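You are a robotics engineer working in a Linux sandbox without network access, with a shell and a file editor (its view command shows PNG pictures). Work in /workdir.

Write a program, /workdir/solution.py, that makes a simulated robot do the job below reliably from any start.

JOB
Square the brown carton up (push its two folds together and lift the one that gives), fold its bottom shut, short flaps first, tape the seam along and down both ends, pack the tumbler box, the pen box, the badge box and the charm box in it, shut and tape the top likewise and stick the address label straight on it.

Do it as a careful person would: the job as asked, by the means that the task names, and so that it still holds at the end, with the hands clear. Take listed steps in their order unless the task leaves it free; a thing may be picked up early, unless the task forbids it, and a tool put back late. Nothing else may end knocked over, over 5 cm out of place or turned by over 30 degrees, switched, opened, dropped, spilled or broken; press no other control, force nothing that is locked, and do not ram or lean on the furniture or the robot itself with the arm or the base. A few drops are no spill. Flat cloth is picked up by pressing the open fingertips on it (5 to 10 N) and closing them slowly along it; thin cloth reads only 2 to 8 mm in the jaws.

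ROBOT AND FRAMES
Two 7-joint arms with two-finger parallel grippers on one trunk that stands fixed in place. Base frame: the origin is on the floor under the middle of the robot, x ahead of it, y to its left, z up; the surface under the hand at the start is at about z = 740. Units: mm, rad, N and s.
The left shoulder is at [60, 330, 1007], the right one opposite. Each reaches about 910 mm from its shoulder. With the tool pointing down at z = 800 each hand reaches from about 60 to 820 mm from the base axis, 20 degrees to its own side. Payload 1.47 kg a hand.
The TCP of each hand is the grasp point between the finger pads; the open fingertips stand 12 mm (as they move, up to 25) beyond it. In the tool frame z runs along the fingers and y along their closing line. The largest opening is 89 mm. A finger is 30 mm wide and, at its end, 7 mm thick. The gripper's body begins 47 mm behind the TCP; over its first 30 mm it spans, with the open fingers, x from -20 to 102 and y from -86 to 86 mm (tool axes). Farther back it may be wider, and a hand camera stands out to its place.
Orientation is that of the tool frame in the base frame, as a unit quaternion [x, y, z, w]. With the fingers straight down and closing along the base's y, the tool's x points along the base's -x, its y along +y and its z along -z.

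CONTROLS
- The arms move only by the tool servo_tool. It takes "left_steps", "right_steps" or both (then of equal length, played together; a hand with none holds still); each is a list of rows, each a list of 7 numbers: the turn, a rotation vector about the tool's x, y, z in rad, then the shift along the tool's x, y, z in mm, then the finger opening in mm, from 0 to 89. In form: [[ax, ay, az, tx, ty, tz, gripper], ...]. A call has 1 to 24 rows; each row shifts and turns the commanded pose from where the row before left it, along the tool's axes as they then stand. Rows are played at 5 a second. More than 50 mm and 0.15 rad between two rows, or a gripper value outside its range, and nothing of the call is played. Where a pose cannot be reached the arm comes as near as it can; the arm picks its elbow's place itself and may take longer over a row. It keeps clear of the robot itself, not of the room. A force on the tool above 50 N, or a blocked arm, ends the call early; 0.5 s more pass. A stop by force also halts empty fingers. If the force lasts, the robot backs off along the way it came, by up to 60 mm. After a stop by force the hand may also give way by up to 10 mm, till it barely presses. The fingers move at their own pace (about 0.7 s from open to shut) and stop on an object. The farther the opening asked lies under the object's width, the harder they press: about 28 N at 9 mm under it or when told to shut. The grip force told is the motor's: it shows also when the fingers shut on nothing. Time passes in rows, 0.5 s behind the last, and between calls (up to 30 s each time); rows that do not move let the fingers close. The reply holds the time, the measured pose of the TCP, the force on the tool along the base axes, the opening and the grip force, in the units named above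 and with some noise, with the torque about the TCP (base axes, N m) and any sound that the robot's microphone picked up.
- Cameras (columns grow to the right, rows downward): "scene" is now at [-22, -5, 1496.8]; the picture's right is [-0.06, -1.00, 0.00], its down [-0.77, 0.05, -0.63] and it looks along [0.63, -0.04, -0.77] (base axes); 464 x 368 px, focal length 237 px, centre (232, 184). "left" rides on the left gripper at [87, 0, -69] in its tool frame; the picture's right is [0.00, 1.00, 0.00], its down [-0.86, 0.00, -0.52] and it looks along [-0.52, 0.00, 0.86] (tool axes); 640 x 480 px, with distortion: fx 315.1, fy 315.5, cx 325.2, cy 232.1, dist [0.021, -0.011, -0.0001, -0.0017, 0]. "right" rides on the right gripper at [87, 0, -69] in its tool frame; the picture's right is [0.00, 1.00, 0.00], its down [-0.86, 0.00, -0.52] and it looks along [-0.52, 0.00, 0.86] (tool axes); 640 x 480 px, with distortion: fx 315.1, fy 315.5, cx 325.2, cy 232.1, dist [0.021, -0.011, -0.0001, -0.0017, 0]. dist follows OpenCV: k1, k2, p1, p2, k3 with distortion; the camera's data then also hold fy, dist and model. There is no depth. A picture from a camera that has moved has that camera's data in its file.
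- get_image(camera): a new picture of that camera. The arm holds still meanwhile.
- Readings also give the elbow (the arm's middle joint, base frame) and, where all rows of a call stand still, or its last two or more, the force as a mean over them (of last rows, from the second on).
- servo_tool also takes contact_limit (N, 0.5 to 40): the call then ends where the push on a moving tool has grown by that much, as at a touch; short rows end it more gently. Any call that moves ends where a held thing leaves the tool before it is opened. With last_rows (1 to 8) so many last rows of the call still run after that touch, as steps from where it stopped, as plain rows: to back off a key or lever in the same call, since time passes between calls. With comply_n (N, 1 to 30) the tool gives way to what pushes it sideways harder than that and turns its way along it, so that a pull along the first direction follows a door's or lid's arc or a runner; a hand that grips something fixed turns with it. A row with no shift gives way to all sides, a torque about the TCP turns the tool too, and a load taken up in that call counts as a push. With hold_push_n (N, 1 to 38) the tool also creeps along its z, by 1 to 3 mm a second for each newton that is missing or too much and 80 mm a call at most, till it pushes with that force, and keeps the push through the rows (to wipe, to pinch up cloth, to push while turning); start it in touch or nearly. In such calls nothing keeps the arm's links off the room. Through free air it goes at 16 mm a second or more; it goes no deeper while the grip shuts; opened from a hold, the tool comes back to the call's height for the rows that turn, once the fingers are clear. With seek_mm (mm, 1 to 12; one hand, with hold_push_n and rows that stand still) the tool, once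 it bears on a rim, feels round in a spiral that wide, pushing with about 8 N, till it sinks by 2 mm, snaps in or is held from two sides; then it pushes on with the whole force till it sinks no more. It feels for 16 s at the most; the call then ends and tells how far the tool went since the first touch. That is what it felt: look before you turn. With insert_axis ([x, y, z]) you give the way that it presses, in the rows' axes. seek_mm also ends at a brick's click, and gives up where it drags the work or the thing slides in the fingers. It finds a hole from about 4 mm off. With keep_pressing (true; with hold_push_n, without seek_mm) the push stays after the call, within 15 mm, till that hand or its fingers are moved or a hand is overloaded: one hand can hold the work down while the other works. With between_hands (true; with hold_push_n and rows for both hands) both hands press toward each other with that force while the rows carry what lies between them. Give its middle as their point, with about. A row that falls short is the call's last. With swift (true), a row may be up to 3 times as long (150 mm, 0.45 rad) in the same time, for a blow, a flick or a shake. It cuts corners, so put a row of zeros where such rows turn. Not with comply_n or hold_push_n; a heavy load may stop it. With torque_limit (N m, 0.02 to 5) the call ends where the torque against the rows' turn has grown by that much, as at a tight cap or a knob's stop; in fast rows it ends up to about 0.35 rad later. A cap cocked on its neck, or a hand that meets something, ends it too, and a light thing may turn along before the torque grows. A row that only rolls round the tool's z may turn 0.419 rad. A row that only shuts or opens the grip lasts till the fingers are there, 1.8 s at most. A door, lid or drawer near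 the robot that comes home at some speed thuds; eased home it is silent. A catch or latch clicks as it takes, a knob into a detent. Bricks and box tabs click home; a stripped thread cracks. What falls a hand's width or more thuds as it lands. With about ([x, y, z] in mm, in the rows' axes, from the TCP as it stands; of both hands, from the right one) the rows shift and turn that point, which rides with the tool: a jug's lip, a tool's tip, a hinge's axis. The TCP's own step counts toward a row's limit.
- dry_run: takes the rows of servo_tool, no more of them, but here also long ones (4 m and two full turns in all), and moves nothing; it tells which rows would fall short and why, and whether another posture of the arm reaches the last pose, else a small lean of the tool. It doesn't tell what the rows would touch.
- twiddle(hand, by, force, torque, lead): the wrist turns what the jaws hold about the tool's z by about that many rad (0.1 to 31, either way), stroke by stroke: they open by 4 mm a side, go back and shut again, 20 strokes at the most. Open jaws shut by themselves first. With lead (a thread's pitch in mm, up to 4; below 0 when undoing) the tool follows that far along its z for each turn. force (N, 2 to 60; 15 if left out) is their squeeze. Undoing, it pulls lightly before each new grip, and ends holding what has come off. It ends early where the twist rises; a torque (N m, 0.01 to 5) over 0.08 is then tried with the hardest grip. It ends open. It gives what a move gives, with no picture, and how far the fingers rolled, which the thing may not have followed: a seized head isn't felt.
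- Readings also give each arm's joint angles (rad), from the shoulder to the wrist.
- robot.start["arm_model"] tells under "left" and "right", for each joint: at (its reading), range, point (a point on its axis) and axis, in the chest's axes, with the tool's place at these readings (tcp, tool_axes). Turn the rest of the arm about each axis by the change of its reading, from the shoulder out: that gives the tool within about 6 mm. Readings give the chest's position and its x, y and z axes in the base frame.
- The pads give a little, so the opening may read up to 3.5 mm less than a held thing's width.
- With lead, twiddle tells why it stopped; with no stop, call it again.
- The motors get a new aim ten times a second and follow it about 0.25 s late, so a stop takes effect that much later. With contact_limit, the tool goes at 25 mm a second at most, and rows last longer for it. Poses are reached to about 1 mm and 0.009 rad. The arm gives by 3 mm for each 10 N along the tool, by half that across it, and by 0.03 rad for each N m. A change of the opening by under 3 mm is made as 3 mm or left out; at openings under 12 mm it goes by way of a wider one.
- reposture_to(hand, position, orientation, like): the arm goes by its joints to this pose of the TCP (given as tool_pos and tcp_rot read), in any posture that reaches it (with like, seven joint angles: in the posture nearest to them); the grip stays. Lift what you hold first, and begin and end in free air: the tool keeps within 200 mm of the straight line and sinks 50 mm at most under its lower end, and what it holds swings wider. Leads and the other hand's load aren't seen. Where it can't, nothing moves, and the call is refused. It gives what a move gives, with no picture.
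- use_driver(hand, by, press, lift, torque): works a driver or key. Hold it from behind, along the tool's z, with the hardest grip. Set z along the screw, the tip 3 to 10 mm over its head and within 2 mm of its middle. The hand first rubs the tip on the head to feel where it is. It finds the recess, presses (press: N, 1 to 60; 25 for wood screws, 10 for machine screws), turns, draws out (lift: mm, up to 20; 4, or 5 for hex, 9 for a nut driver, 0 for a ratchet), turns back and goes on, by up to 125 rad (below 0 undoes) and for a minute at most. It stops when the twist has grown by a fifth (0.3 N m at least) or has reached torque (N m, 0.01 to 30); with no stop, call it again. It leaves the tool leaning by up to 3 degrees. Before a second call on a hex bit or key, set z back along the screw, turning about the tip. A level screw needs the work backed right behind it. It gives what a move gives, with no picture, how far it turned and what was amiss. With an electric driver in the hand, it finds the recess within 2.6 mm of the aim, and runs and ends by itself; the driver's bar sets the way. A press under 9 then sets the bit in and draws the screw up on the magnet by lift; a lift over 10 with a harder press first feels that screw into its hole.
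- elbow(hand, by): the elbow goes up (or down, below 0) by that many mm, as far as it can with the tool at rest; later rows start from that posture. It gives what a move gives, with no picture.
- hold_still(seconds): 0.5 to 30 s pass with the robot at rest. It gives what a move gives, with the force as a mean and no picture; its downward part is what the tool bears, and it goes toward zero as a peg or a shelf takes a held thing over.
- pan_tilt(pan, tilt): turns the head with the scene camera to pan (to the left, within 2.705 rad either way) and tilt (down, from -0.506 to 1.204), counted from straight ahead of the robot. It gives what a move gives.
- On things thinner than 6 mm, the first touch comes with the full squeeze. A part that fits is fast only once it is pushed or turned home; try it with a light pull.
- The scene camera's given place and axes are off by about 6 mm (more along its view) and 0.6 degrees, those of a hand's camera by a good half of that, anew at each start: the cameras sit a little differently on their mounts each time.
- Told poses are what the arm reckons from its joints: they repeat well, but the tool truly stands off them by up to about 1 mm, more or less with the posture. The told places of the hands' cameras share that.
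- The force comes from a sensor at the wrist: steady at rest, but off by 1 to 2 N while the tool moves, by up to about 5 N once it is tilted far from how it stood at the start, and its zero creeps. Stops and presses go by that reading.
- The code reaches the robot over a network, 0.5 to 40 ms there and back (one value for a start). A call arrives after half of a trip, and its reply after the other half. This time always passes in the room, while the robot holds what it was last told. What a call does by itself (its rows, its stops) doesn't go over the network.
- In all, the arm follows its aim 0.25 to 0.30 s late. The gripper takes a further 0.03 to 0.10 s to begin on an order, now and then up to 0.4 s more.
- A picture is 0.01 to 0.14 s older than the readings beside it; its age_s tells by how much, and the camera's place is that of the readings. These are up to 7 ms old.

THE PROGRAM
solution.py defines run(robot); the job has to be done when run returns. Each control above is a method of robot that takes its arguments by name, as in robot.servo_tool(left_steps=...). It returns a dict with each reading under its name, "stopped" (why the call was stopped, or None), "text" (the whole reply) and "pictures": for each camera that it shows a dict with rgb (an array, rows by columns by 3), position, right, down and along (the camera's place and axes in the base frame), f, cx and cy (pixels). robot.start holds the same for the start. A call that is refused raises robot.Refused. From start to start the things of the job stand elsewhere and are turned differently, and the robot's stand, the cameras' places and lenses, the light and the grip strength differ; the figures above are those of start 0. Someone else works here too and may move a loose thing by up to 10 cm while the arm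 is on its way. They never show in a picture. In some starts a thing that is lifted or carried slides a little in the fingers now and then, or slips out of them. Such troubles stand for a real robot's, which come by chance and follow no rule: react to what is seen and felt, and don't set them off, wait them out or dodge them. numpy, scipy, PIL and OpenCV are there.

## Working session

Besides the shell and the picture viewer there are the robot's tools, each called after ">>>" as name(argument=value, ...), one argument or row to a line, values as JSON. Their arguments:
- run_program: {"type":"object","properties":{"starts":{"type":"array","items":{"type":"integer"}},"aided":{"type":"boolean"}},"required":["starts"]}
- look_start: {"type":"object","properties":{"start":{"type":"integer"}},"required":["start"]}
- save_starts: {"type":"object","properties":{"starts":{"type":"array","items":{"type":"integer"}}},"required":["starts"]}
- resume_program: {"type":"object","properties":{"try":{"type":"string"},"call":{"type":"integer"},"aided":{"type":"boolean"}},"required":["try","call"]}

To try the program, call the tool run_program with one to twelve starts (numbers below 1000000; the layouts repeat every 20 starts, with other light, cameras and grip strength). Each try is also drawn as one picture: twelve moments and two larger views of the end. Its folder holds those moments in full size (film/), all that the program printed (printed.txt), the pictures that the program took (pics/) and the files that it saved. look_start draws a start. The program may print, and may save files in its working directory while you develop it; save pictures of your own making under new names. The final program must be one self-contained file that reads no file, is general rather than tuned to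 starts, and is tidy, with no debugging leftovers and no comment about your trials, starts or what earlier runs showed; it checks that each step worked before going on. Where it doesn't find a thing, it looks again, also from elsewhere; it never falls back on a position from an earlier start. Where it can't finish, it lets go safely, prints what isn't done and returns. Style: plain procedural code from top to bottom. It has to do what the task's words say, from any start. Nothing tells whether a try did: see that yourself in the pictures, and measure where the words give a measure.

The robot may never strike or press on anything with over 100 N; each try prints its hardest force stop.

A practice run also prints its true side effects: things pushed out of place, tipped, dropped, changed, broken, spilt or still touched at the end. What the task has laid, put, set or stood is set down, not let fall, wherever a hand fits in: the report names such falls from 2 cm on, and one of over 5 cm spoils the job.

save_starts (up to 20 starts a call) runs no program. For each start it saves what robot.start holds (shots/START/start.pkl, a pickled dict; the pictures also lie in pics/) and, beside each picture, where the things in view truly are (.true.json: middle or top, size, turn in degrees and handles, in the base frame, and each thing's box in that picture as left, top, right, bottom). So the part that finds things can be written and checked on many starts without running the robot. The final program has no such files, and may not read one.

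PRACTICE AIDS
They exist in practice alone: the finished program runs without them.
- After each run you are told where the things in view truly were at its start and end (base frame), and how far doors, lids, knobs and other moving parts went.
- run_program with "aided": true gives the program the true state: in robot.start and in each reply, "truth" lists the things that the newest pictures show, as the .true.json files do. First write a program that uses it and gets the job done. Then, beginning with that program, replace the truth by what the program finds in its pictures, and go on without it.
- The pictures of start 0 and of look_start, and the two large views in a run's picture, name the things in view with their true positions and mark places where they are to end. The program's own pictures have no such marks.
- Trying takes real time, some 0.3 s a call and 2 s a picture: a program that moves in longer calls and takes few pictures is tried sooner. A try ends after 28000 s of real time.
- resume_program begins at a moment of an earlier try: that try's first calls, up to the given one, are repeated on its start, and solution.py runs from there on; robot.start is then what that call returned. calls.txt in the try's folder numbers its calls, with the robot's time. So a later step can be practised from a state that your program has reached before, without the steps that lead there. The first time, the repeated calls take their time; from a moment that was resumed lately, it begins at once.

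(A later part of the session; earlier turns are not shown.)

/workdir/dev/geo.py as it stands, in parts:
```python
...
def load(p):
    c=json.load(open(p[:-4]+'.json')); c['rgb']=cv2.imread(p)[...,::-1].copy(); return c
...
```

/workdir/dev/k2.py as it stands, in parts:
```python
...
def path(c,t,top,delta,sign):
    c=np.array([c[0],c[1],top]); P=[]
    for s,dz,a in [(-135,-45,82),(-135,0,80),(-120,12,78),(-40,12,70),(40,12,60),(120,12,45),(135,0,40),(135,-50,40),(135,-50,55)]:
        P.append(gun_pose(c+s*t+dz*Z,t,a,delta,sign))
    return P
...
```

>>> run_program(
  starts=[1045,1046,1047,1048,1049,1050,1051,1052,1053,1054,1055,1056],
  aided=false,
)

```text
start 1045: the program ran to its end; ended at 1322 s after 673 calls; force stops 0; side effects: none; picture: runs/089_start1045/film.png
truly, at the start (base frame, mm): brown carton middle [455.0, -76.0, 742.0], turned -118.0 degrees; tumbler box middle [501.0, 340.0, 768.0], turned -20.0 degrees; brown carton inside top [416.0, -55.0, 828.0], turned -118.0 degrees; pen box middle [405.0, 222.0, 752.0], turned 21.0 degrees; badge box middle [619.0, 63.0, 755.0], turned 91.0 degrees; charm box middle [675.0, 208.0, 752.0], turned -177.0 degrees; address label middle [571.0, 189.0, 830.0], turned -78.0 degrees; brown carton left wall middle [471.0, -46.0, 749.0], turned to 2.0 degrees (shut 90.0, open 0.0); brown carton back wall middle [374.0, -226.0, 752.0], turned to 178.0 degrees (shut 90.0, open 0.0); brown carton front top flap middle [537.0, -121.0, 742.0], turned to 0.0 degrees (shut 90.0, open 0.0); brown carton left top flap middle [551.0, -88.0, 749.0], turned to 0.0 degrees (shut 90.0, open 0.0); brown carton back top flap middle [457.0, -271.0, 752.0], turned to 0.0 degrees (shut 90.0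, open 0.0); brown carton front bottom flap middle [372.0, -32.0, 742.0], turned to 0.0 degrees (shut 90.0, open 0.0); brown carton left bottom flap middle [392.0, -3.0, 749.0], turned to 0.0 degrees (shut 90.0, open 0.0); brown carton back bottom flap middle [291.0, -181.0, 752.0], turned to 0.0 degrees (shut 90.0, open 0.0); leaflet middle [763.0, -148.0, 873.0], turned -90.0 degrees
truly, at the end (base frame, mm): brown carton middle [544.0, -142.0, 792.0], turned -60.0 degrees; address label middle [497.0, -164.0, 845.0], turned -149.0 degrees; blue tape gun middle [480.0, -442.0, 769.0], turned 35.0 degrees; brown carton back wall middle [394.0, -230.0, 792.0], turned to 90.2 degrees (shut 90.0, open 0.0); brown carton back top flap middle [431.0, -208.0, 843.0], turned to 90.1 degrees (shut 90.0, open 0.0); label block middle [571.0, 189.0, 785.0], turned -78.0 degrees
truly, parts that move: brown carton left wall turns from 90 (shut) to 0 (open) degrees: 2 at the start, 2 to 131.1 on the way, 89.8 at the end; brown carton back wall turns from 90 (shut) to 0 (open) degrees: 178 at the start, 48.9 to 178 on the way, 90.2 at the end; brown carton front top flap turns from 90 (shut) to 0 (open) degrees: 0 at the start, -0.6 to 90.3 on the way, 90.2 at the end; brown carton left top flap turns from 90 (shut) to 0 (open) degrees: 0 at the start, 0 to 104.5 on the way, 89.9 at the end; brown carton back top flap turns from 90 (shut) to 0 (open) degrees: 0 at the start, 0 to 90.3 on the way, 90.1 at the end; brown carton front bottom flap turns from 90 (shut) to 0 (open) degrees: 0 at the start, 0 to 90.3 on the way, 90 at the end; brown carton left bottom flap turns from 90 (shut) to 0 (open) degrees: 0 at the start, 0 to 106.5 on the way, 89.7 at the end; brown carton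 back bottom flap turns from 90 (shut) to 0 (open) degrees: 0 at the start, 0 to 90.3 on the way, 90 at the end
A stroke of tape was broken off: a move was stopped: the right arm fell short.
The carton is packed, taped and labelled.

start 1046: the program ran to its end; ended at 1174 s after 603 calls; force stops 0; side effects: none; picture: runs/089_start1046/film.png
truly, at the start (base frame, mm): brown carton middle [601.0, -47.0, 742.0], turned -101.0 degrees; tumbler box middle [744.0, 351.0, 768.0], turned 173.0 degrees; brown carton inside top [558.0, -39.0, 828.0], turned -101.0 degrees; pen box middle [644.0, 120.0, 752.0], turned -2.0 degrees; badge box middle [557.0, 224.0, 755.0], turned 156.0 degrees; charm box middle [797.0, 14.0, 752.0], turned -64.0 degrees; address label middle [732.0, 224.0, 830.0], turned -92.0 degrees; brown carton back bottom flap middle [477.0, -196.0, 752.0], turned to 0.0 degrees (shut 90.0, open 0.0); brown carton back wall middle [570.0, -214.0, 752.0], turned to 178.0 degrees (shut 90.0, open 0.0); brown carton front bottom flap middle [509.0, -29.0, 742.0], turned to 0.0 degrees (shut 90.0, open 0.0); brown carton left bottom flap middle [520.0, 4.0, 749.0], turned to 0.0 degrees (shut 90.0, open 0.0); brown carton back top flap middle [662.0, -232.0, 752.0], turned to 0.0 degrees (shut 90.0, open 0.0); brown carton left wall middle [608.0, -13.0, 749.0], turned to 2.0 degrees (shut 90.0, open 0.0); label block middle [732.0, 224.0, 785.0], turned -92.0 degrees; brown carton front top flap middle [694.0, -65.0, 742.0], turned to 0.0 degrees (shut 90.0, open 0.0); brown carton left top flap middle [696.0, -29.0, 749.0], turned to 0.0 degrees (shut 90.0, open 0.0)
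truly, at the end (base frame, mm): address label middle [558.0, -207.0, 845.0], turned -149.0 degrees; brown carton back wall middle [447.0, -279.0, 792.0], turned to 90.2 degrees (shut 90.0, open 0.0); brown carton back top flap middle [485.0, -257.0, 843.0], turned to 90.1 degrees (shut 90.0, open 0.0); blue tape gun middle [614.0, -503.0, 769.0], turned -11.0 degrees
truly, parts that move: brown carton back bottom flap turns from 90 (shut) to 0 (open) degrees: 0 at the start, 0 to 90.3 on the way, 90 at the end; brown carton back wall turns from 90 (shut) to 0 (open) degrees: 178 at the start, 48.6 to 178 on the way, 90.2 at the end; brown carton front bottom flap turns from 90 (shut) to 0 (open) degrees: 0 at the start, 0 to 90.3 on the way, 90 at the end; brown carton left bottom flap turns from 90 (shut) to 0 (open) degrees: 0 at the start, 0 to 105.1 on the way, 89.7 at the end; brown carton back top flap turns from 90 (shut) to 0 (open) degrees: 0 at the start, 0 to 90.3 on the way, 90.1 at the end; brown carton left wall turns from 90 (shut) to 0 (open) degrees: 2 at the start, 2 to 131.4 on the way, 89.8 at the end; brown carton front top flap turns from 90 (shut) to 0 (open) degrees: 0 at the start, -0.4 to 90.3 on the way, 90.2 at the end; brown carton left top flap turns from 90 (shut) to 0 (open) degrees: 0 at the start, 0 to 104.3 on the way, 89.9 at the end
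The carton is packed, taped and labelled.

start 1047: the program ran to its end; ended at 1022 s after 510 calls; force stops 0; side effects: none; picture: runs/089_start1047/film.png
truly, at the start (base frame, mm): brown carton middle [540.0, -160.0, 742.0], turned -90.0 degrees; tumbler box middle [571.0, 279.0, 768.0], turned -54.0 degrees; brown carton inside top [495.0, -160.0, 828.0], turned -90.0 degrees; pen box middle [565.0, 22.0, 752.0], turned -1.0 degrees; badge box middle [488.0, 102.0, 755.0], turned -109.0 degrees; charm box middle [739.0, -48.0, 752.0], turned -139.0 degrees; address label middle [750.0, 75.0, 830.0], turned -90.0 degrees; brown carton back bottom flap middle [446.0, -330.0, 752.0], turned to 0.0 degrees (shut 90.0, open 0.0); brown carton front bottom flap middle [446.0, -160.0, 742.0], turned to 0.0 degrees (shut 90.0, open 0.0); brown carton left bottom flap middle [450.0, -125.0, 749.0], turned to 0.0 degrees (shut 90.0, open 0.0); brown carton back wall middle [540.0, -330.0, 752.0], turned to 178.0 degrees (shut 90.0, open 0.0); brown carton left wall middle [540.0, -125.0, 749.0], turned to 2.0 degrees (shut 90.0, open 0.0); label block middle [750.0, 75.0, 785.0], turned -90.0 degrees; brown carton back top flap middle [634.0, -330.0, 752.0], turned to 0.0 degrees (shut 90.0, open 0.0); brown carton left top flap middle [630.0, -125.0, 749.0], turned to 0.0 degrees (shut 90.0, open 0.0); brown carton front top flap middle [634.0, -160.0, 742.0], turned to 0.0 degrees (shut 90.0, open 0.0)
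truly, at the end (base frame, mm): brown carton middle [576.0, -189.0, 792.0], turned -60.0 degrees; address label middle [534.0, -207.0, 845.0], turned -149.0 degrees; blue tape gun middle [578.0, -594.0, 769.0], turned 10.0 degrees; brown carton back wall middle [426.0, -277.0, 792.0], turned to 90.3 degrees (shut 90.0, open 0.0); brown carton back top flap middle [463.0, -255.0, 843.0], turned to 90.1 degrees (shut 90.0, open 0.0)
truly, parts that move: brown carton back bottom flap turns from 90 (shut) to 0 (open) degrees: 0 at the start, 0 to 90.3 on the way, 90 at the end; brown carton front bottom flap turns from 90 (shut) to 0 (open) degrees: 0 at the start, 0 to 90.3 on the way, 90 at the end; brown carton left bottom flap turns from 90 (shut) to 0 (open) degrees: 0 at the start, 0 to 107.2 on the way, 89.7 at the end; brown carton back wall turns from 90 (shut) to 0 (open) degrees: 178 at the start, 49.2 to 178 on the way, 90.3 at the end; brown carton left wall turns from 90 (shut) to 0 (open) degrees: 2 at the start, 2 to 130.8 on the way, 89.7 at the end; brown carton back top flap turns from 90 (shut) to 0 (open) degrees: 0 at the start, -0.1 to 90.3 on the way, 90.1 at the end; brown carton left top flap turns from 90 (shut) to 0 (open) degrees: 0 at the start, 0 to 106 on the way, 89.9 at the end; brown carton front top flap turns from 90 (shut) to 0 (open) degrees: 0 at the start, 0 to 90.3 on the way, 90.2 at the end
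The carton is packed, taped and labelled.

start 1048: the program ran to its end; ended at 1115 s after 545 calls; force stops 0; side effects: none; picture: runs/089_start1048/film.png
truly, at the start (base frame, mm): brown carton middle [490.0, -60.0, 742.0], turned -90.0 degrees; tumbler box middle [546.0, 298.0, 768.0], turned -22.0 degrees; brown carton inside top [445.0, -60.0, 828.0], turned -90.0 degrees; pen box middle [431.0, 122.0, 752.0], turned -12.0 degrees; badge box middle [584.0, 157.0, 755.0], turned -105.0 degrees; charm box middle [384.0, 250.0, 752.0], turned 167.0 degrees; address label middle [700.0, 175.0, 830.0], turned -90.0 degrees; brown carton back wall middle [490.0, -230.0, 752.0], turned to 178.0 degrees (shut 90.0, open 0.0); brown carton back bottom flap middle [396.0, -230.0, 752.0], turned to 0.0 degrees (shut 90.0, open 0.0); brown carton front bottom flap middle [396.0, -60.0, 742.0], turned to 0.0 degrees (shut 90.0, open 0.0); brown carton left bottom flap middle [400.0, -25.0, 749.0], turned to 0.0 degrees (shut 90.0, open 0.0); brown carton left wall middle [490.0, -25.0, 749.0], turned to 2.0 degrees (shut 90.0, open 0.0); brown carton back top flap middle [584.0, -230.0, 752.0], turned to 0.0 degrees (shut 90.0, open 0.0); brown carton front top flap middle [584.0, -60.0, 742.0], turned to 0.0 degrees (shut 90.0, open 0.0); brown carton left top flap middle [580.0, -25.0, 749.0], turned to 0.0 degrees (shut 90.0, open 0.0); label block middle [700.0, 175.0, 785.0], turned -90.0 degrees
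truly, at the end (base frame, mm): brown carton middle [584.0, -173.0, 792.0], turned -61.0 degrees; address label middle [544.0, -194.0, 845.0], turned -151.0 degrees; blue tape gun middle [533.0, -493.0, 769.0], turned 10.0 degrees; brown carton back wall middle [433.0, -258.0, 792.0], turned to 90.8 degrees (shut 90.0, open 0.0); brown carton back top flap middle [471.0, -238.0, 843.0], turned to 90.1 degrees (shut 90.0, open 0.0)
truly, parts that move: brown carton back wall turns from 90 (shut) to 0 (open) degrees: 178 at the start, 48.9 to 178 on the way, 90.8 at the end; brown carton back bottom flap turns from 90 (shut) to 0 (open) degrees: 0 at the start, 0 to 90.3 on the way, 90 at the end; brown carton front bottom flap turns from 90 (shut) to 0 (open) degrees: 0 at the start, 0 to 90.3 on the way, 90 at the end; brown carton left bottom flap turns from 90 (shut) to 0 (open) degrees: 0 at the start, 0 to 110.6 on the way, 89.7 at the end; brown carton left wall turns from 90 (shut) to 0 (open) degrees: 2 at the start, 2 to 131.1 on the way, 89.2 at the end; brown carton back top flap turns from 90 (shut) to 0 (open) degrees: 0 at the start, -0.1 to 90.3 on the way, 90.1 at the end; brown carton front top flap turns from 90 (shut) to 0 (open) degrees: 0 at the start, -0.8 to 90.3 on the way, 90.2 at the end; brown carton left top flap turns from 90 (shut) to 0 (open) degrees: 0 at the start, 0 to 104.4 on the way, 90 at the end
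The carton is packed, taped and labelled.

start 1049: the program ran to its end; ended at 1274 s after 648 calls; force stops 0; side effects: none; picture: runs/089_start1049/film.png
truly, at the start (base frame, mm): brown carton middle [486.0, -248.0, 742.0], turned -76.0 degrees; tumbler box middle [494.0, 191.0, 768.0], turned -116.0 degrees; brown carton inside top [443.0, -260.0, 828.0], turned -76.0 degrees; pen box middle [476.0, -6.0, 752.0], turned -110.0 degrees; badge box middle [366.0, 119.0, 755.0], turned 61.0 degrees; charm box middle [777.0, 31.0, 752.0], turned -15.0 degrees; address label middle [643.0, 30.0, 830.0], turned -97.0 degrees; label block middle [643.0, 30.0, 785.0], turned -97.0 degrees; brown carton left bottom flap middle [390.0, -237.0, 749.0], turned to 0.0 degrees (shut 90.0, open 0.0); brown carton front bottom flap middle [395.0, -272.0, 742.0], turned to 0.0 degrees (shut 90.0, open 0.0); brown carton back bottom flap middle [437.0, -436.0, 752.0], turned to 0.0 degrees (shut 90.0, open 0.0); brown carton left wall middle [477.0, -214.0, 749.0], turned to 2.0 degrees (shut 90.0, open 0.0); brown carton back wall middle [528.0, -413.0, 752.0], turned to 178.0 degrees (shut 90.0, open 0.0); brown carton left top flap middle [564.0, -192.0, 749.0], turned to 0.0 degrees (shut 90.0, open 0.0); brown carton front top flap middle [577.0, -225.0, 742.0], turned to 0.0 degrees (shut 90.0, open 0.0); brown carton back top flap middle [619.0, -390.0, 752.0], turned to 0.0 degrees (shut 90.0, open 0.0)
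truly, at the end (base frame, mm): brown carton middle [578.0, -197.0, 792.0], turned -59.0 degrees; address label middle [531.0, -220.0, 845.0], turned -149.0 degrees; blue tape gun middle [546.0, -662.0, 769.0], turned -6.0 degrees; brown carton back wall middle [429.0, -287.0, 792.0], turned to 90.2 degrees (shut 90.0, open 0.0); brown carton back top flap middle [466.0, -265.0, 843.0], turned to 90.1 degrees (shut 90.0, open 0.0)
truly, parts that move: brown carton left bottom flap turns from 90 (shut) to 0 (open) degrees: 0 at the start, 0 to 107.2 on the way, 89.7 at the end; brown carton front bottom flap turns from 90 (shut) to 0 (open) degrees: 0 at the start, -0.1 to 90.3 on the way, 90 at the end; brown carton back bottom flap turns from 90 (shut) to 0 (open) degrees: 0 at the start, 0 to 90.3 on the way, 90 at the end; brown carton left wall turns from 90 (shut) to 0 (open) degrees: 2 at the start, 2 to 131.2 on the way, 89.8 at the end; brown carton back wall turns from 90 (shut) to 0 (open) degrees: 178 at the start, 48.8 to 178 on the way, 90.2 at the end; brown carton left top flap turns from 90 (shut) to 0 (open) degrees: 0 at the start, 0 to 106.1 on the way, 89.9 at the end; brown carton front top flap turns from 90 (shut) to 0 (open) degrees: 0 at the start, -0.5 to 90.3 on the way, 90.2 at the end; brown carton back top flap turns from 90 (shut) to 0 (open) degrees: 0 at the start, 0 to 90.3 on the way, 90.1 at the end
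A stroke of tape was broken off: a move was stopped: stopped in row 10 (right hand): the held thing left the tool; the commanded pose is now the measured one.
The carton is packed, taped and labelled.

start 1050: the program ran to its end; ended at 1140 s after 576 calls; force stops 0; side effects: none; picture: runs/089_start1050/film.png
truly, at the start (base frame, mm): brown carton middle [500.0, -134.0, 742.0], turned -100.0 degrees; tumbler box middle [620.0, 163.0, 768.0], turned -74.0 degrees; brown carton inside top [456.0, -126.0, 828.0], turned -100.0 degrees; pen box middle [493.0, 39.0, 752.0], turned 174.0 degrees; badge box middle [476.0, 167.0, 755.0], turned 29.0 degrees; charm box middle [406.0, 255.0, 752.0], turned 162.0 degrees; address label middle [740.0, 105.0, 830.0], turned -107.0 degrees; brown carton left bottom flap middle [417.0, -84.0, 749.0], turned to 0.0 degrees (shut 90.0, open 0.0); brown carton front bottom flap middle [407.0, -118.0, 742.0], turned to 0.0 degrees (shut 90.0, open 0.0); brown carton left wall middle [505.0, -99.0, 749.0], turned to 2.0 degrees (shut 90.0, open 0.0); brown carton back bottom flap middle [378.0, -285.0, 752.0], turned to 0.0 degrees (shut 90.0, open 0.0); brown carton back wall middle [471.0, -301.0, 752.0], turned to 178.0 degrees (shut 90.0, open 0.0); brown carton left top flap middle [594.0, -114.0, 749.0], turned to 0.0 degrees (shut 90.0, open 0.0); brown carton front top flap middle [592.0, -150.0, 742.0], turned to 0.0 degrees (shut 90.0, open 0.0); brown carton back top flap middle [563.0, -317.0, 752.0], turned to 0.0 degrees (shut 90.0, open 0.0); label block middle [740.0, 105.0, 785.0], turned -107.0 degrees
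truly, at the end (base frame, mm): brown carton middle [609.0, -153.0, 792.0], turned -62.0 degrees; address label middle [572.0, -172.0, 845.0], turned -152.0 degrees; blue tape gun middle [593.0, -530.0, 769.0], turned 21.0 degrees; brown carton back wall middle [456.0, -235.0, 792.0], turned to 90.4 degrees (shut 90.0, open 0.0); brown carton back top flap middle [494.0, -215.0, 843.0], turned to 90.1 degrees (shut 90.0, open 0.0)
truly, parts that move: brown carton left bottom flap turns from 90 (shut) to 0 (open) degrees: 0 at the start, 0 to 105.2 on the way, 89.7 at the end; brown carton front bottom flap turns from 90 (shut) to 0 (open) degrees: 0 at the start, 0 to 90.3 on the way, 90 at the end; brown carton left wall turns from 90 (shut) to 0 (open) degrees: 2 at the start, 2 to 131.1 on the way, 89.6 at the end; brown carton back bottom flap turns from 90 (shut) to 0 (open) degrees: 0 at the start, 0 to 90.3 on the way, 90 at the end; brown carton back wall turns from 90 (shut) to 0 (open) degrees: 178 at the start, 48.9 to 178 on the way, 90.4 at the end; brown carton left top flap turns from 90 (shut) to 0 (open) degrees: 0 at the start, 0 to 105.7 on the way, 89.9 at the end; brown carton front top flap turns from 90 (shut) to 0 (open) degrees: 0 at the start, -0.5 to 90.3 on the way, 90.2 at the end; brown carton back top flap turns from 90 (shut) to 0 (open) degrees: 0 at the start, -0.1 to 90.3 on the way, 90.1 at the end
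The carton is packed, taped and labelled.

start 1051: the program ran to its end; ended at 1211 s after 610 calls; force stops 0; side effects: none; picture: runs/089_start1051/film.png
truly, at the start (base frame, mm): brown carton middle [390.0, -160.0, 742.0], turned -90.0 degrees; tumbler box middle [427.0, 280.0, 768.0], turned -162.0 degrees; brown carton inside top [345.0, -160.0, 828.0], turned -90.0 degrees; pen box middle [464.0, 106.0, 752.0], turned -88.0 degrees; badge box middle [567.0, 193.0, 755.0], turned -131.0 degrees; charm box middle [281.0, 111.0, 752.0], turned 7.0 degrees; address label middle [600.0, 75.0, 830.0], turned -90.0 degrees; brown carton back wall middle [390.0, -330.0, 752.0], turned to 178.0 degrees (shut 90.0, open 0.0); brown carton left wall middle [390.0, -125.0, 749.0], turned to 2.0 degrees (shut 90.0, open 0.0); brown carton front top flap middle [484.0, -160.0, 742.0], turned to 0.0 degrees (shut 90.0, open 0.0); brown carton left top flap middle [480.0, -125.0, 749.0], turned to 0.0 degrees (shut 90.0, open 0.0); brown carton back top flap middle [484.0, -330.0, 752.0], turned to 0.0 degrees (shut 90.0, open 0.0); brown carton front bottom flap middle [296.0, -160.0, 742.0], turned to 0.0 degrees (shut 90.0, open 0.0); brown carton left bottom flap middle [300.0, -125.0, 749.0], turned to 0.0 degrees (shut 90.0, open 0.0); label block middle [600.0, 75.0, 785.0], turned -90.0 degrees; brown carton back bottom flap middle [296.0, -330.0, 752.0], turned to 0.0 degrees (shut 90.0, open 0.0)
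truly, at the end (base frame, mm): brown carton middle [546.0, -194.0, 792.0], turned -61.0 degrees; address label middle [499.0, -215.0, 845.0], turned -152.0 degrees; blue tape gun middle [433.0, -587.0, 769.0], turned 10.0 degrees; brown carton back top flap middle [432.0, -257.0, 843.0], turned to 90.1 degrees (shut 90.0, open 0.0); brown carton back wall middle [394.0, -278.0, 792.0], turned to 90.3 degrees (shut 90.0, open 0.0); brown carton front top flap middle [508.0, -215.0, 843.0], turned to 90.2 degrees (shut 90.0, open 0.0)
truly, parts that move: brown carton back wall turns from 90 (shut) to 0 (open) degrees: 178 at the start, 48.4 to 178 on the way, 90.3 at the end; brown carton left wall turns from 90 (shut) to 0 (open) degrees: 2 at the start, 2 to 131.6 on the way, 89.7 at the end; brown carton front top flap turns from 90 (shut) to 0 (open) degrees: 0 at the start, 0 to 90.3 on the way, 90.2 at the end; brown carton left top flap turns from 90 (shut) to 0 (open) degrees: 0 at the start, 0 to 105.3 on the way, 89.9 at the end; brown carton back top flap turns from 90 (shut) to 0 (open) degrees: 0 at the start, 0 to 90.3 on the way, 90.1 at the end; brown carton front bottom flap turns from 90 (shut) to 0 (open) degrees: 0 at the start, 0 to 90.3 on the way, 90 at the end; brown carton left bottom flap turns from 90 (shut) to 0 (open) degrees: 0 at the start, 0 to 106.4 on the way, 89.7 at the end; brown carton back bottom flap turns from 90 (shut) to 0 (open) degrees: 0 at the start, 0 to 90.3 on the way, 90 at the end
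The carton is packed, taped and labelled.

start 1052: the program ran to its end; ended at 1141 s after 577 calls; force stops 0; side effects: none; picture: runs/089_start1052/film.png
truly, at the start (base frame, mm): brown carton middle [423.0, -263.0, 742.0], turned -96.0 degrees; tumbler box middle [545.0, 240.0, 768.0], turned -172.0 degrees; brown carton inside top [378.0, -258.0, 828.0], turned -96.0 degrees; pen box middle [418.0, -18.0, 752.0], turned 27.0 degrees; badge box middle [517.0, 133.0, 755.0], turned 150.0 degrees; charm box middle [645.0, -147.0, 752.0], turned -173.0 degrees; address label middle [667.0, 34.0, 830.0], turned -115.0 degrees; brown carton left bottom flap middle [337.0, -218.0, 749.0], turned to 0.0 degrees (shut 90.0, open 0.0); brown carton front bottom flap middle [329.0, -253.0, 742.0], turned to 0.0 degrees (shut 90.0, open 0.0); brown carton left wall middle [426.0, -228.0, 749.0], turned to 2.0 degrees (shut 90.0, open 0.0); brown carton back bottom flap middle [311.0, -422.0, 752.0], turned to 0.0 degrees (shut 90.0, open 0.0); brown carton back wall middle [405.0, -432.0, 752.0], turned to 178.0 degrees (shut 90.0, open 0.0); brown carton left top flap middle [516.0, -237.0, 749.0], turned to 0.0 degrees (shut 90.0, open 0.0); brown carton front top flap middle [516.0, -272.0, 742.0], turned to 0.0 degrees (shut 90.0, open 0.0); brown carton back top flap middle [498.0, -441.0, 752.0], turned to 0.0 degrees (shut 90.0, open 0.0); label block middle [667.0, 34.0, 785.0], turned -115.0 degrees
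truly, at the end (base frame, mm): brown carton middle [576.0, -190.0, 792.0], turned -61.0 degrees; address label middle [536.0, -208.0, 845.0], turned -152.0 degrees; blue tape gun middle [572.0, -652.0, 769.0], turned 2.0 degrees; brown carton back wall middle [425.0, -275.0, 792.0], turned to 90.2 degrees (shut 90.0, open 0.0); brown carton back top flap middle [462.0, -254.0, 843.0], turned to 90.1 degrees (shut 90.0, open 0.0)
truly, parts that move: brown carton left bottom flap turns from 90 (shut) to 0 (open) degrees: 0 at the start, 0 to 104.1 on the way, 89.7 at the end; brown carton front bottom flap turns from 90 (shut) to 0 (open) degrees: 0 at the start, 0 to 90.3 on the way, 90 at the end; brown carton left wall turns from 90 (shut) to 0 (open) degrees: 2 at the start, 2 to 130.3 on the way, 89.8 at the end; brown carton back bottom flap turns from 90 (shut) to 0 (open) degrees: 0 at the start, 0 to 90.3 on the way, 90 at the end; brown carton back wall turns from 90 (shut) to 0 (open) degrees: 178 at the start, 49.7 to 178 on the way, 90.2 at the end; brown carton left top flap turns from 90 (shut) to 0 (open) degrees: 0 at the start, 0 to 105.2 on the way, 89.9 at the end; brown carton front top flap turns from 90 (shut) to 0 (open) degrees: 0 at the start, -0.2 to 90.3 on the way, 90.2 at the end; brown carton back top flap turns from 90 (shut) to 0 (open) degrees: 0 at the start, 0 to 90.3 on the way, 90.1 at the end
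The carton is packed, taped and labelled.

start 1053: the program ran to its end; ended at 1071 s after 520 calls; force stops 0; side effects: none; picture: runs/089_start1053/film.png
truly, at the start (base frame, mm): brown carton middle [361.0, -217.0, 742.0], turned -73.0 degrees; tumbler box middle [532.0, 9.0, 768.0], turned -126.0 degrees; brown carton inside top [318.0, -230.0, 828.0], turned -73.0 degrees; pen box middle [588.0, -178.0, 752.0], turned -82.0 degrees; badge box middle [543.0, 209.0, 755.0], turned 110.0 degrees; charm box middle [317.0, 68.0, 752.0], turned -20.0 degrees; address label middle [670.0, 49.0, 830.0], turned -90.0 degrees; label block middle [670.0, 49.0, 785.0], turned -90.0 degrees; brown carton back wall middle [411.0, -379.0, 752.0], turned to 178.0 degrees (shut 90.0, open 0.0); brown carton left top flap middle [436.0, -157.0, 749.0], turned to 0.0 degrees (shut 90.0, open 0.0); brown carton back top flap middle [500.0, -352.0, 752.0], turned to 0.0 degrees (shut 90.0, open 0.0); brown carton back bottom flap middle [321.0, -407.0, 752.0], turned to 0.0 degrees (shut 90.0, open 0.0); brown carton front top flap middle [450.0, -189.0, 742.0], turned to 0.0 degrees (shut 90.0, open 0.0); brown carton left wall middle [350.0, -183.0, 749.0], turned to 2.0 degrees (shut 90.0, open 0.0); brown carton front bottom flap middle [271.0, -245.0, 742.0], turned to 0.0 degrees (shut 90.0, open 0.0); brown carton left bottom flap middle [264.0, -210.0, 749.0], turned to 0.0 degrees (shut 90.0, open 0.0)
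truly, at the end (base frame, mm): brown carton middle [580.0, -190.0, 792.0], turned -60.0 degrees; address label middle [538.0, -209.0, 845.0], turned -150.0 degrees; blue tape gun middle [588.0, -644.0, 769.0], turned 4.0 degrees; brown carton back wall middle [429.0, -276.0, 792.0], turned to 90.2 degrees (shut 90.0, open 0.0); brown carton back top flap middle [467.0, -254.0, 843.0], turned to 90.1 degrees (shut 90.0, open 0.0)
truly, parts that move: brown carton back wall turns from 90 (shut) to 0 (open) degrees: 178 at the start, 48.2 to 178 on the way, 90.2 at the end; brown carton left top flap turns from 90 (shut) to 0 (open) degrees: 0 at the start, 0 to 105.1 on the way, 90 at the end; brown carton back top flap turns from 90 (shut) to 0 (open) degrees: 0 at the start, -0.1 to 90.3 on the way, 90.1 at the end; brown carton back bottom flap turns from 90 (shut) to 0 (open) degrees: 0 at the start, 0 to 90.3 on the way, 90 at the end; brown carton front top flap turns from 90 (shut) to 0 (open) degrees: 0 at the start, 0 to 90.3 on the way, 90.2 at the end; brown carton left wall turns from 90 (shut) to 0 (open) degrees: 2 at the start, 2 to 131.8 on the way, 89.8 at the end; brown carton front bottom flap turns from 90 (shut) to 0 (open) degrees: 0 at the start, 0 to 90.3 on the way, 90 at the end; brown carton left bottom flap turns from 90 (shut) to 0 (open) degrees: 0 at the start, 0 to 105.1 on the way, 89.7 at the end
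The carton is packed, taped and labelled.

start 1054: the program ran to its end; ended at 898 s after 447 calls; force stops 0; side effects: none; picture: runs/089_start1054/film.png
truly, at the start (base frame, mm): brown carton middle [606.0, -194.0, 742.0], turned -78.0 degrees; tumbler box middle [556.0, 203.0, 768.0], turned -163.0 degrees; brown carton inside top [562.0, -203.0, 828.0], turned -78.0 degrees; pen box middle [615.0, 22.0, 752.0], turned -1.0 degrees; badge box middle [474.0, 50.0, 755.0], turned 110.0 degrees; charm box middle [748.0, 191.0, 752.0], turned -9.0 degrees; address label middle [800.0, 75.0, 830.0], turned -90.0 degrees; brown carton front bottom flap middle [514.0, -214.0, 742.0], turned to 0.0 degrees (shut 90.0, open 0.0); brown carton left bottom flap middle [510.0, -178.0, 749.0], turned to 0.0 degrees (shut 90.0, open 0.0); brown carton back bottom flap middle [549.0, -380.0, 752.0], turned to 0.0 degrees (shut 90.0, open 0.0); brown carton left wall middle [599.0, -160.0, 749.0], turned to 2.0 degrees (shut 90.0, open 0.0); brown carton back wall middle [641.0, -361.0, 752.0], turned to 178.0 degrees (shut 90.0, open 0.0); brown carton left top flap middle [687.0, -141.0, 749.0], turned to 0.0 degrees (shut 90.0, open 0.0); brown carton front top flap middle [698.0, -175.0, 742.0], turned to 0.0 degrees (shut 90.0, open 0.0); brown carton back top flap middle [733.0, -341.0, 752.0], turned to 0.0 degrees (shut 90.0, open 0.0); label block middle [800.0, 75.0, 785.0], turned -90.0 degrees
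truly, at the end (base frame, mm): brown carton middle [596.0, -178.0, 742.0], turned -60.0 degrees; tumbler box middle [516.0, 154.0, 768.0], turned -177.0 degrees; brown carton inside top [557.0, -200.0, 828.0], turned -60.0 degrees; pen box middle [615.0, 22.0, 752.0], turned -1.0 degrees; badge box middle [474.0, 50.0, 755.0], turned 110.0 degrees; charm box middle [748.0, 191.0, 752.0], turned -9.0 degrees; address label middle [800.0, 75.0, 830.0], turned -90.0 degrees; blue tape gun middle [627.0, -599.0, 769.0], turned 10.0 degrees
truly, parts that move: brown carton front bottom flap turns from 90 (shut) to 0 (open) degrees: 0 at the start, -0.1 to 90.3 on the way, 90.1 at the end; brown carton left bottom flap turns from 90 (shut) to 0 (open) degrees: 0 at the start, 0 to 105.3 on the way, 89.9 at the end; brown carton back bottom flap turns from 90 (shut) to 0 (open) degrees: 0 at the start, 0 to 90.3 on the way, 90.2 at the end; brown carton left wall turns from 90 (shut) to 0 (open) degrees: 2 at the start, 2 to 130.8 on the way, 89.3 at the end; brown carton back wall turns from 90 (shut) to 0 (open) degrees: 178 at the start, 49.2 to 178 on the way, 90.7 at the end; brown carton left top flap turns from 90 (shut) to 0 (open) degrees: 0 at the start, 0 to 0 on the way, 0 at the end; brown carton front top flap turns from 90 (shut) to 0 (open) degrees: 0 at the start, -0.3 to 1 on the way, 0.7 at the end; brown carton back top flap turns from 90 (shut) to 0 (open) degrees: 0 at the start, 0 to 2.1 on the way, 1.3 at the end
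Stopped: the tumbler box could not be packed. Not done: packing the boxes, folding the top, taping the top, sticking the label on.

start 1055: the program ran to its end; ended at 1069 s after 537 calls; force stops 0; side effects: none; picture: runs/089_start1055/film.png
truly, at the start (base frame, mm): brown carton middle [440.0, -110.0, 742.0], turned -90.0 degrees; tumbler box middle [503.0, 305.0, 768.0], turned 122.0 degrees; brown carton inside top [395.0, -110.0, 828.0], turned -90.0 degrees; pen box middle [465.0, 72.0, 752.0], turned -1.0 degrees; badge box middle [363.0, 142.0, 755.0], turned 26.0 degrees; charm box middle [518.0, 150.0, 752.0], turned 2.0 degrees; address label middle [650.0, 125.0, 830.0], turned -90.0 degrees; brown carton left wall middle [440.0, -75.0, 749.0], turned to 2.0 degrees (shut 90.0, open 0.0); brown carton left bottom flap middle [350.0, -75.0, 749.0], turned to 0.0 degrees (shut 90.0, open 0.0); brown carton front bottom flap middle [346.0, -110.0, 742.0], turned to 0.0 degrees (shut 90.0, open 0.0); brown carton left top flap middle [530.0, -75.0, 749.0], turned to 0.0 degrees (shut 90.0, open 0.0); brown carton front top flap middle [534.0, -110.0, 742.0], turned to 0.0 degrees (shut 90.0, open 0.0); brown carton back wall middle [440.0, -280.0, 752.0], turned to 178.0 degrees (shut 90.0, open 0.0); brown carton back bottom flap middle [346.0, -280.0, 752.0], turned to 0.0 degrees (shut 90.0, open 0.0); brown carton back top flap middle [534.0, -280.0, 752.0], turned to 0.0 degrees (shut 90.0, open 0.0); label block middle [650.0, 125.0, 785.0], turned -90.0 degrees
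truly, at the end (base frame, mm): brown carton middle [580.0, -195.0, 792.0], turned -61.0 degrees; address label middle [539.0, -213.0, 845.0], turned -150.0 degrees; blue tape gun middle [483.0, -547.0, 769.0], turned 11.0 degrees; brown carton back wall middle [429.0, -279.0, 792.0], turned to 90.3 degrees (shut 90.0, open 0.0); brown carton back top flap middle [466.0, -258.0, 843.0], turned to 90.1 degrees (shut 90.0, open 0.0)
truly, parts that move: brown carton left wall turns from 90 (shut) to 0 (open) degrees: 2 at the start, 2 to 130.5 on the way, 89.7 at the end; brown carton left bottom flap turns from 90 (shut) to 0 (open) degrees: 0 at the start, 0 to 105.1 on the way, 89.7 at the end; brown carton front bottom flap turns from 90 (shut) to 0 (open) degrees: 0 at the start, 0 to 90.3 on the way, 90 at the end; brown carton left top flap turns from 90 (shut) to 0 (open) degrees: 0 at the start, 0 to 104.2 on the way, 89.9 at the end; brown carton front top flap turns from 90 (shut) to 0 (open) degrees: 0 at the start, 0 to 90.3 on the way, 90.2 at the end; brown carton back wall turns from 90 (shut) to 0 (open) degrees: 178 at the start, 49.5 to 178 on the way, 90.3 at the end; brown carton back bottom flap turns from 90 (shut) to 0 (open) degrees: 0 at the start, 0 to 90.3 on the way, 90 at the end; brown carton back top flap turns from 90 (shut) to 0 (open) degrees: 0 at the start, -0.3 to 90.3 on the way, 90.1 at the end
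The carton is packed, taped and labelled.

start 1056: the program ran to its end; ended at 1103 s after 553 calls; force stops 0; side effects: none; picture: runs/089_start1056/film.png
truly, at the start (base frame, mm): brown carton middle [531.0, -226.0, 742.0], turned -91.0 degrees; tumbler box middle [559.0, 215.0, 768.0], turned 29.0 degrees; brown carton inside top [486.0, -225.0, 828.0], turned -91.0 degrees; pen box middle [436.0, 18.0, 752.0], turned -93.0 degrees; badge box middle [570.0, -39.0, 755.0], turned 84.0 degrees; charm box middle [715.0, -77.0, 752.0], turned 153.0 degrees; address label middle [703.0, 60.0, 830.0], turned -94.0 degrees; brown carton left bottom flap middle [442.0, -188.0, 749.0], turned to 0.0 degrees (shut 90.0, open 0.0); brown carton front bottom flap middle [437.0, -223.0, 742.0], turned to 0.0 degrees (shut 90.0, open 0.0); brown carton left wall middle [532.0, -190.0, 749.0], turned to 2.0 degrees (shut 90.0, open 0.0); brown carton back bottom flap middle [433.0, -393.0, 752.0], turned to 0.0 degrees (shut 90.0, open 0.0); brown carton back wall middle [527.0, -395.0, 752.0], turned to 178.0 degrees (shut 90.0, open 0.0); brown carton left top flap middle [622.0, -193.0, 749.0], turned to 0.0 degrees (shut 90.0, open 0.0); brown carton front top flap middle [625.0, -228.0, 742.0], turned to 0.0 degrees (shut 90.0, open 0.0); label block middle [703.0, 60.0, 785.0], turned -94.0 degrees; brown carton back top flap middle [621.0, -398.0, 752.0], turned to 0.0 degrees (shut 90.0, open 0.0)
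truly, at the end (base frame, mm): brown carton middle [567.0, -199.0, 792.0], turned -63.0 degrees; address label middle [522.0, -218.0, 845.0], turned -153.0 degrees; brown carton back top flap middle [451.0, -259.0, 843.0], turned to 90.1 degrees (shut 90.0, open 0.0); blue tape gun middle [601.0, -605.0, 769.0], turned 21.0 degrees; brown carton back wall middle [413.0, -278.0, 792.0], turned to 90.5 degrees (shut 90.0, open 0.0); brown carton front top flap middle [529.0, -219.0, 843.0], turned to 90.2 degrees (shut 90.0, open 0.0)
truly, parts that move: brown carton left bottom flap turns from 90 (shut) to 0 (open) degrees: 0 at the start, 0 to 101.8 on the way, 89.7 at the end; brown carton front bottom flap turns from 90 (shut) to 0 (open) degrees: 0 at the start, 0 to 90.3 on the way, 90 at the end; brown carton left wall turns from 90 (shut) to 0 (open) degrees: 2 at the start, 2 to 131.2 on the way, 89.5 at the end; brown carton back bottom flap turns from 90 (shut) to 0 (open) degrees: 0 at the start, 0 to 90.3 on the way, 90 at the end; brown carton back wall turns from 90 (shut) to 0 (open) degrees: 178 at the start, 48.8 to 178 on the way, 90.5 at the end; brown carton left top flap turns from 90 (shut) to 0 (open) degrees: 0 at the start, 0 to 104.1 on the way, 89.9 at the end; brown carton front top flap turns from 90 (shut) to 0 (open) degrees: 0 at the start, -0.9 to 90.3 on the way, 90.2 at the end; brown carton back top flap turns from 90 (shut) to 0 (open) degrees: 0 at the start, -0.7 to 90.3 on the way, 90.1 at the end
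The carton is packed, taped and labelled.
```

```bash
cd /workdir; python3 - <<'E'
import glob,cv2,numpy as np,os,json
fs=sorted(glob.glob('runs/089_start1054/pics/*.png'),key=lambda f:int(os.path.basename(f).split('_')[0]))
fs=[f for f in fs if int(os.path.basename(f).split('_')[0])>270]
for f in fs:
    j=json.load(open(f[:-3]+'json')); print(os.path.basename(f)[:-4], np.round(j['position']).astype(int), np.round(j['along'],2), end=' | ')
os.system('python3 dev/mont.py tmp/e.png 5 0.45 0 '+' '.join(fs[-20:]))
L=[l.split() for l in open('runs/089_start1054/calls.txt')]
print(); print(' '.join(x[0]+x[3][:2]+'%.1f'%(float(x[1])-float(y[1])) for x,y in zip(L[270:345],L[269:])))
E
sed -n '/^def grasp_pose/,/^def pack(/p' src/p4_boxes.py | head -5; grep -n "^def " src/p4_boxes.py
```

```text
287_right [ 520 -218 1239] [-0.12 -0.03 -0.99] | 289_right [ 609 -168 1239] [-0.13 -0.03 -0.99] | 292_left [ 683  112 1169] [-0.12  0.04 -0.99] | 295_left [636 225 965] [-0.5  -0.14 -0.86] | 309_left [ 510  152 1126] [-0.11  0.04 -0.99] | 313_right [599 148 964] [-0.52 -0.   -0.86] | 320_right [ 628 -155 1188] [-0.12 -0.04 -0.99] | 322_right [ 628 -154 1239] [-0.12 -0.04 -0.99] | 325_left [ 512  152 1126] [-0.12  0.04 -0.99] | 327_left [ 681  113 1170] [-0.12  0.04 -0.99] | 330_left [653 176 965] [-0.51 -0.02 -0.86] | 345_left [ 510  150 1126] [-0.11  0.04 -0.99] | 349_right [597 150 964] [-0.52 -0.   -0.85] | 367_right [ 630 -155 1185] [-0.12 -0.04 -0.99] | 369_right [ 630 -156 1236] [-0.12 -0.03 -0.99] | 372_left [ 511  152 1125] [-0.12  0.05 -0.99] | 374_left [ 682  112 1168] [-0.12  0.04 -0.99] | 379_right [599 151 963] [-0.52 -0.01 -0.85] | 397_right [ 631 -154 1187] [-0.12 -0.04 -0.99] | 399_right [ 631 -156 1238] [-0.12 -0.04 -0.99] | 402_left [ 512  152 1125] [-0.12  0.04 -0.99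] | 404_left [ 681  114 1170] [-0.12  0.03 -0.99] | 408_right [599 151 964] [-0.52 -0.01 -0.85] | 426_right [ 628 -155 1187] [-0.12 -0.04 -0.99] | 428_right [ 629 -155 1238] [-0.12 -0.04 -0.99] | 431_left [ 512  154 1125] [-0.11  0.04 -0.99] | 433_left [ 680  112 1170] [-0.12  0.04 -0.99] | 438_right [600 153 963] [-0.52 -0.02 -0.85] | 455_right [ 630 -158 1187] [-0.12 -0.03 -0.99] | 457_right [ 631 -159 1238] [-0.12 -0.04 -0.99] | 460_left [ 515  154 1126] [-0.12  0.05 -0.99] | 463_left [ 682  111 1169] [-0.12  0.04 -0.99] | 467_right [598 154 964] [-0.52 -0.02 -0.85] | 484_right [ 629 -156 1188] [-0.12 -0.04 -0.99] | 487_right [ 629 -156 1239] [-0.12 -0.04 -0.99] | 490_left [ 512  154 1125] [-0.12  0.04 -0.99] | 492_left [ 682  113 1169] [-0.12  0.04 -0.99] | 
271ge0.0 272se2.6 273se2.3 274se0.7 275se2.2 276se2.5 277ge0.1 278se1.0 279ge0.0 280se3.6 281se3.2 282ge0.0 283se2.1 284ge0.0 285se7.2 286dr0.0 287ge0.0 288se1.8 289se2.7 290se1.4 291se1.2 292se1.9 293se1.1 294dr0.0 295se3.7 296se2.6 297se0.8 298se0.9 299se2.2 300se1.7 301ge0.0 302se2.7 303se5.3 304dr0.0 305ge0.0 306se1.7 307se2.7 308se1.5 309se1.1 310se1.1 311se5.0 312dr0.1 313se2.6 314se1.2 315se5.1 316dr0.1 317se2.8 318se2.8 319se1.0 320se2.1 321se3.4 322ge0.0 323se1.8 324ge0.0 325se3.8 326se3.0 327ge0.0 328se2.1 329ge0.0 330se5.3 331se5.3 332dr0.0 333ge0.0 334se1.8 335se2.6 336se1.5 337se1.1 338se1.2 339se5.0 340dr0.0 341se2.6 342se1.2 343se5.0 344dr0.0 345se2.9
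8:def grip_on(box, grasp, wider=0):
18:def over(pose, height=110):
22:def grasps_of(box):
31:def grip_room(hand, name, box, grasp):
39:def grip_path(box, grasp):
43:def packing_grasp(name, box, room):
56:def is_free(name, goal, gap=25):
61:def hemmed_in(name, box):
69:def plan_move(name, *rooms):
92:def ways_out(name):
106:def slide(name, shifts, newtons):
130:def seize(hand, name, grasp, onward):
159:def holds(hand, width):
163:def lower(hand, pose):
170:def release(hand, opening):
175:def carry(name, hand, grasp, goal, entry, slack):
196:def move_aside(name):
208:def make_room_for(name):
222:def lay_flat(name):
246:def clear_work_room(points):
257:def keep_work_room():
265:def in_carton(along, across, height):
271:def push_to_near_wall():
284:def inside(name):
291:def pack(name, along, height):
316:def pack_boxes():
```

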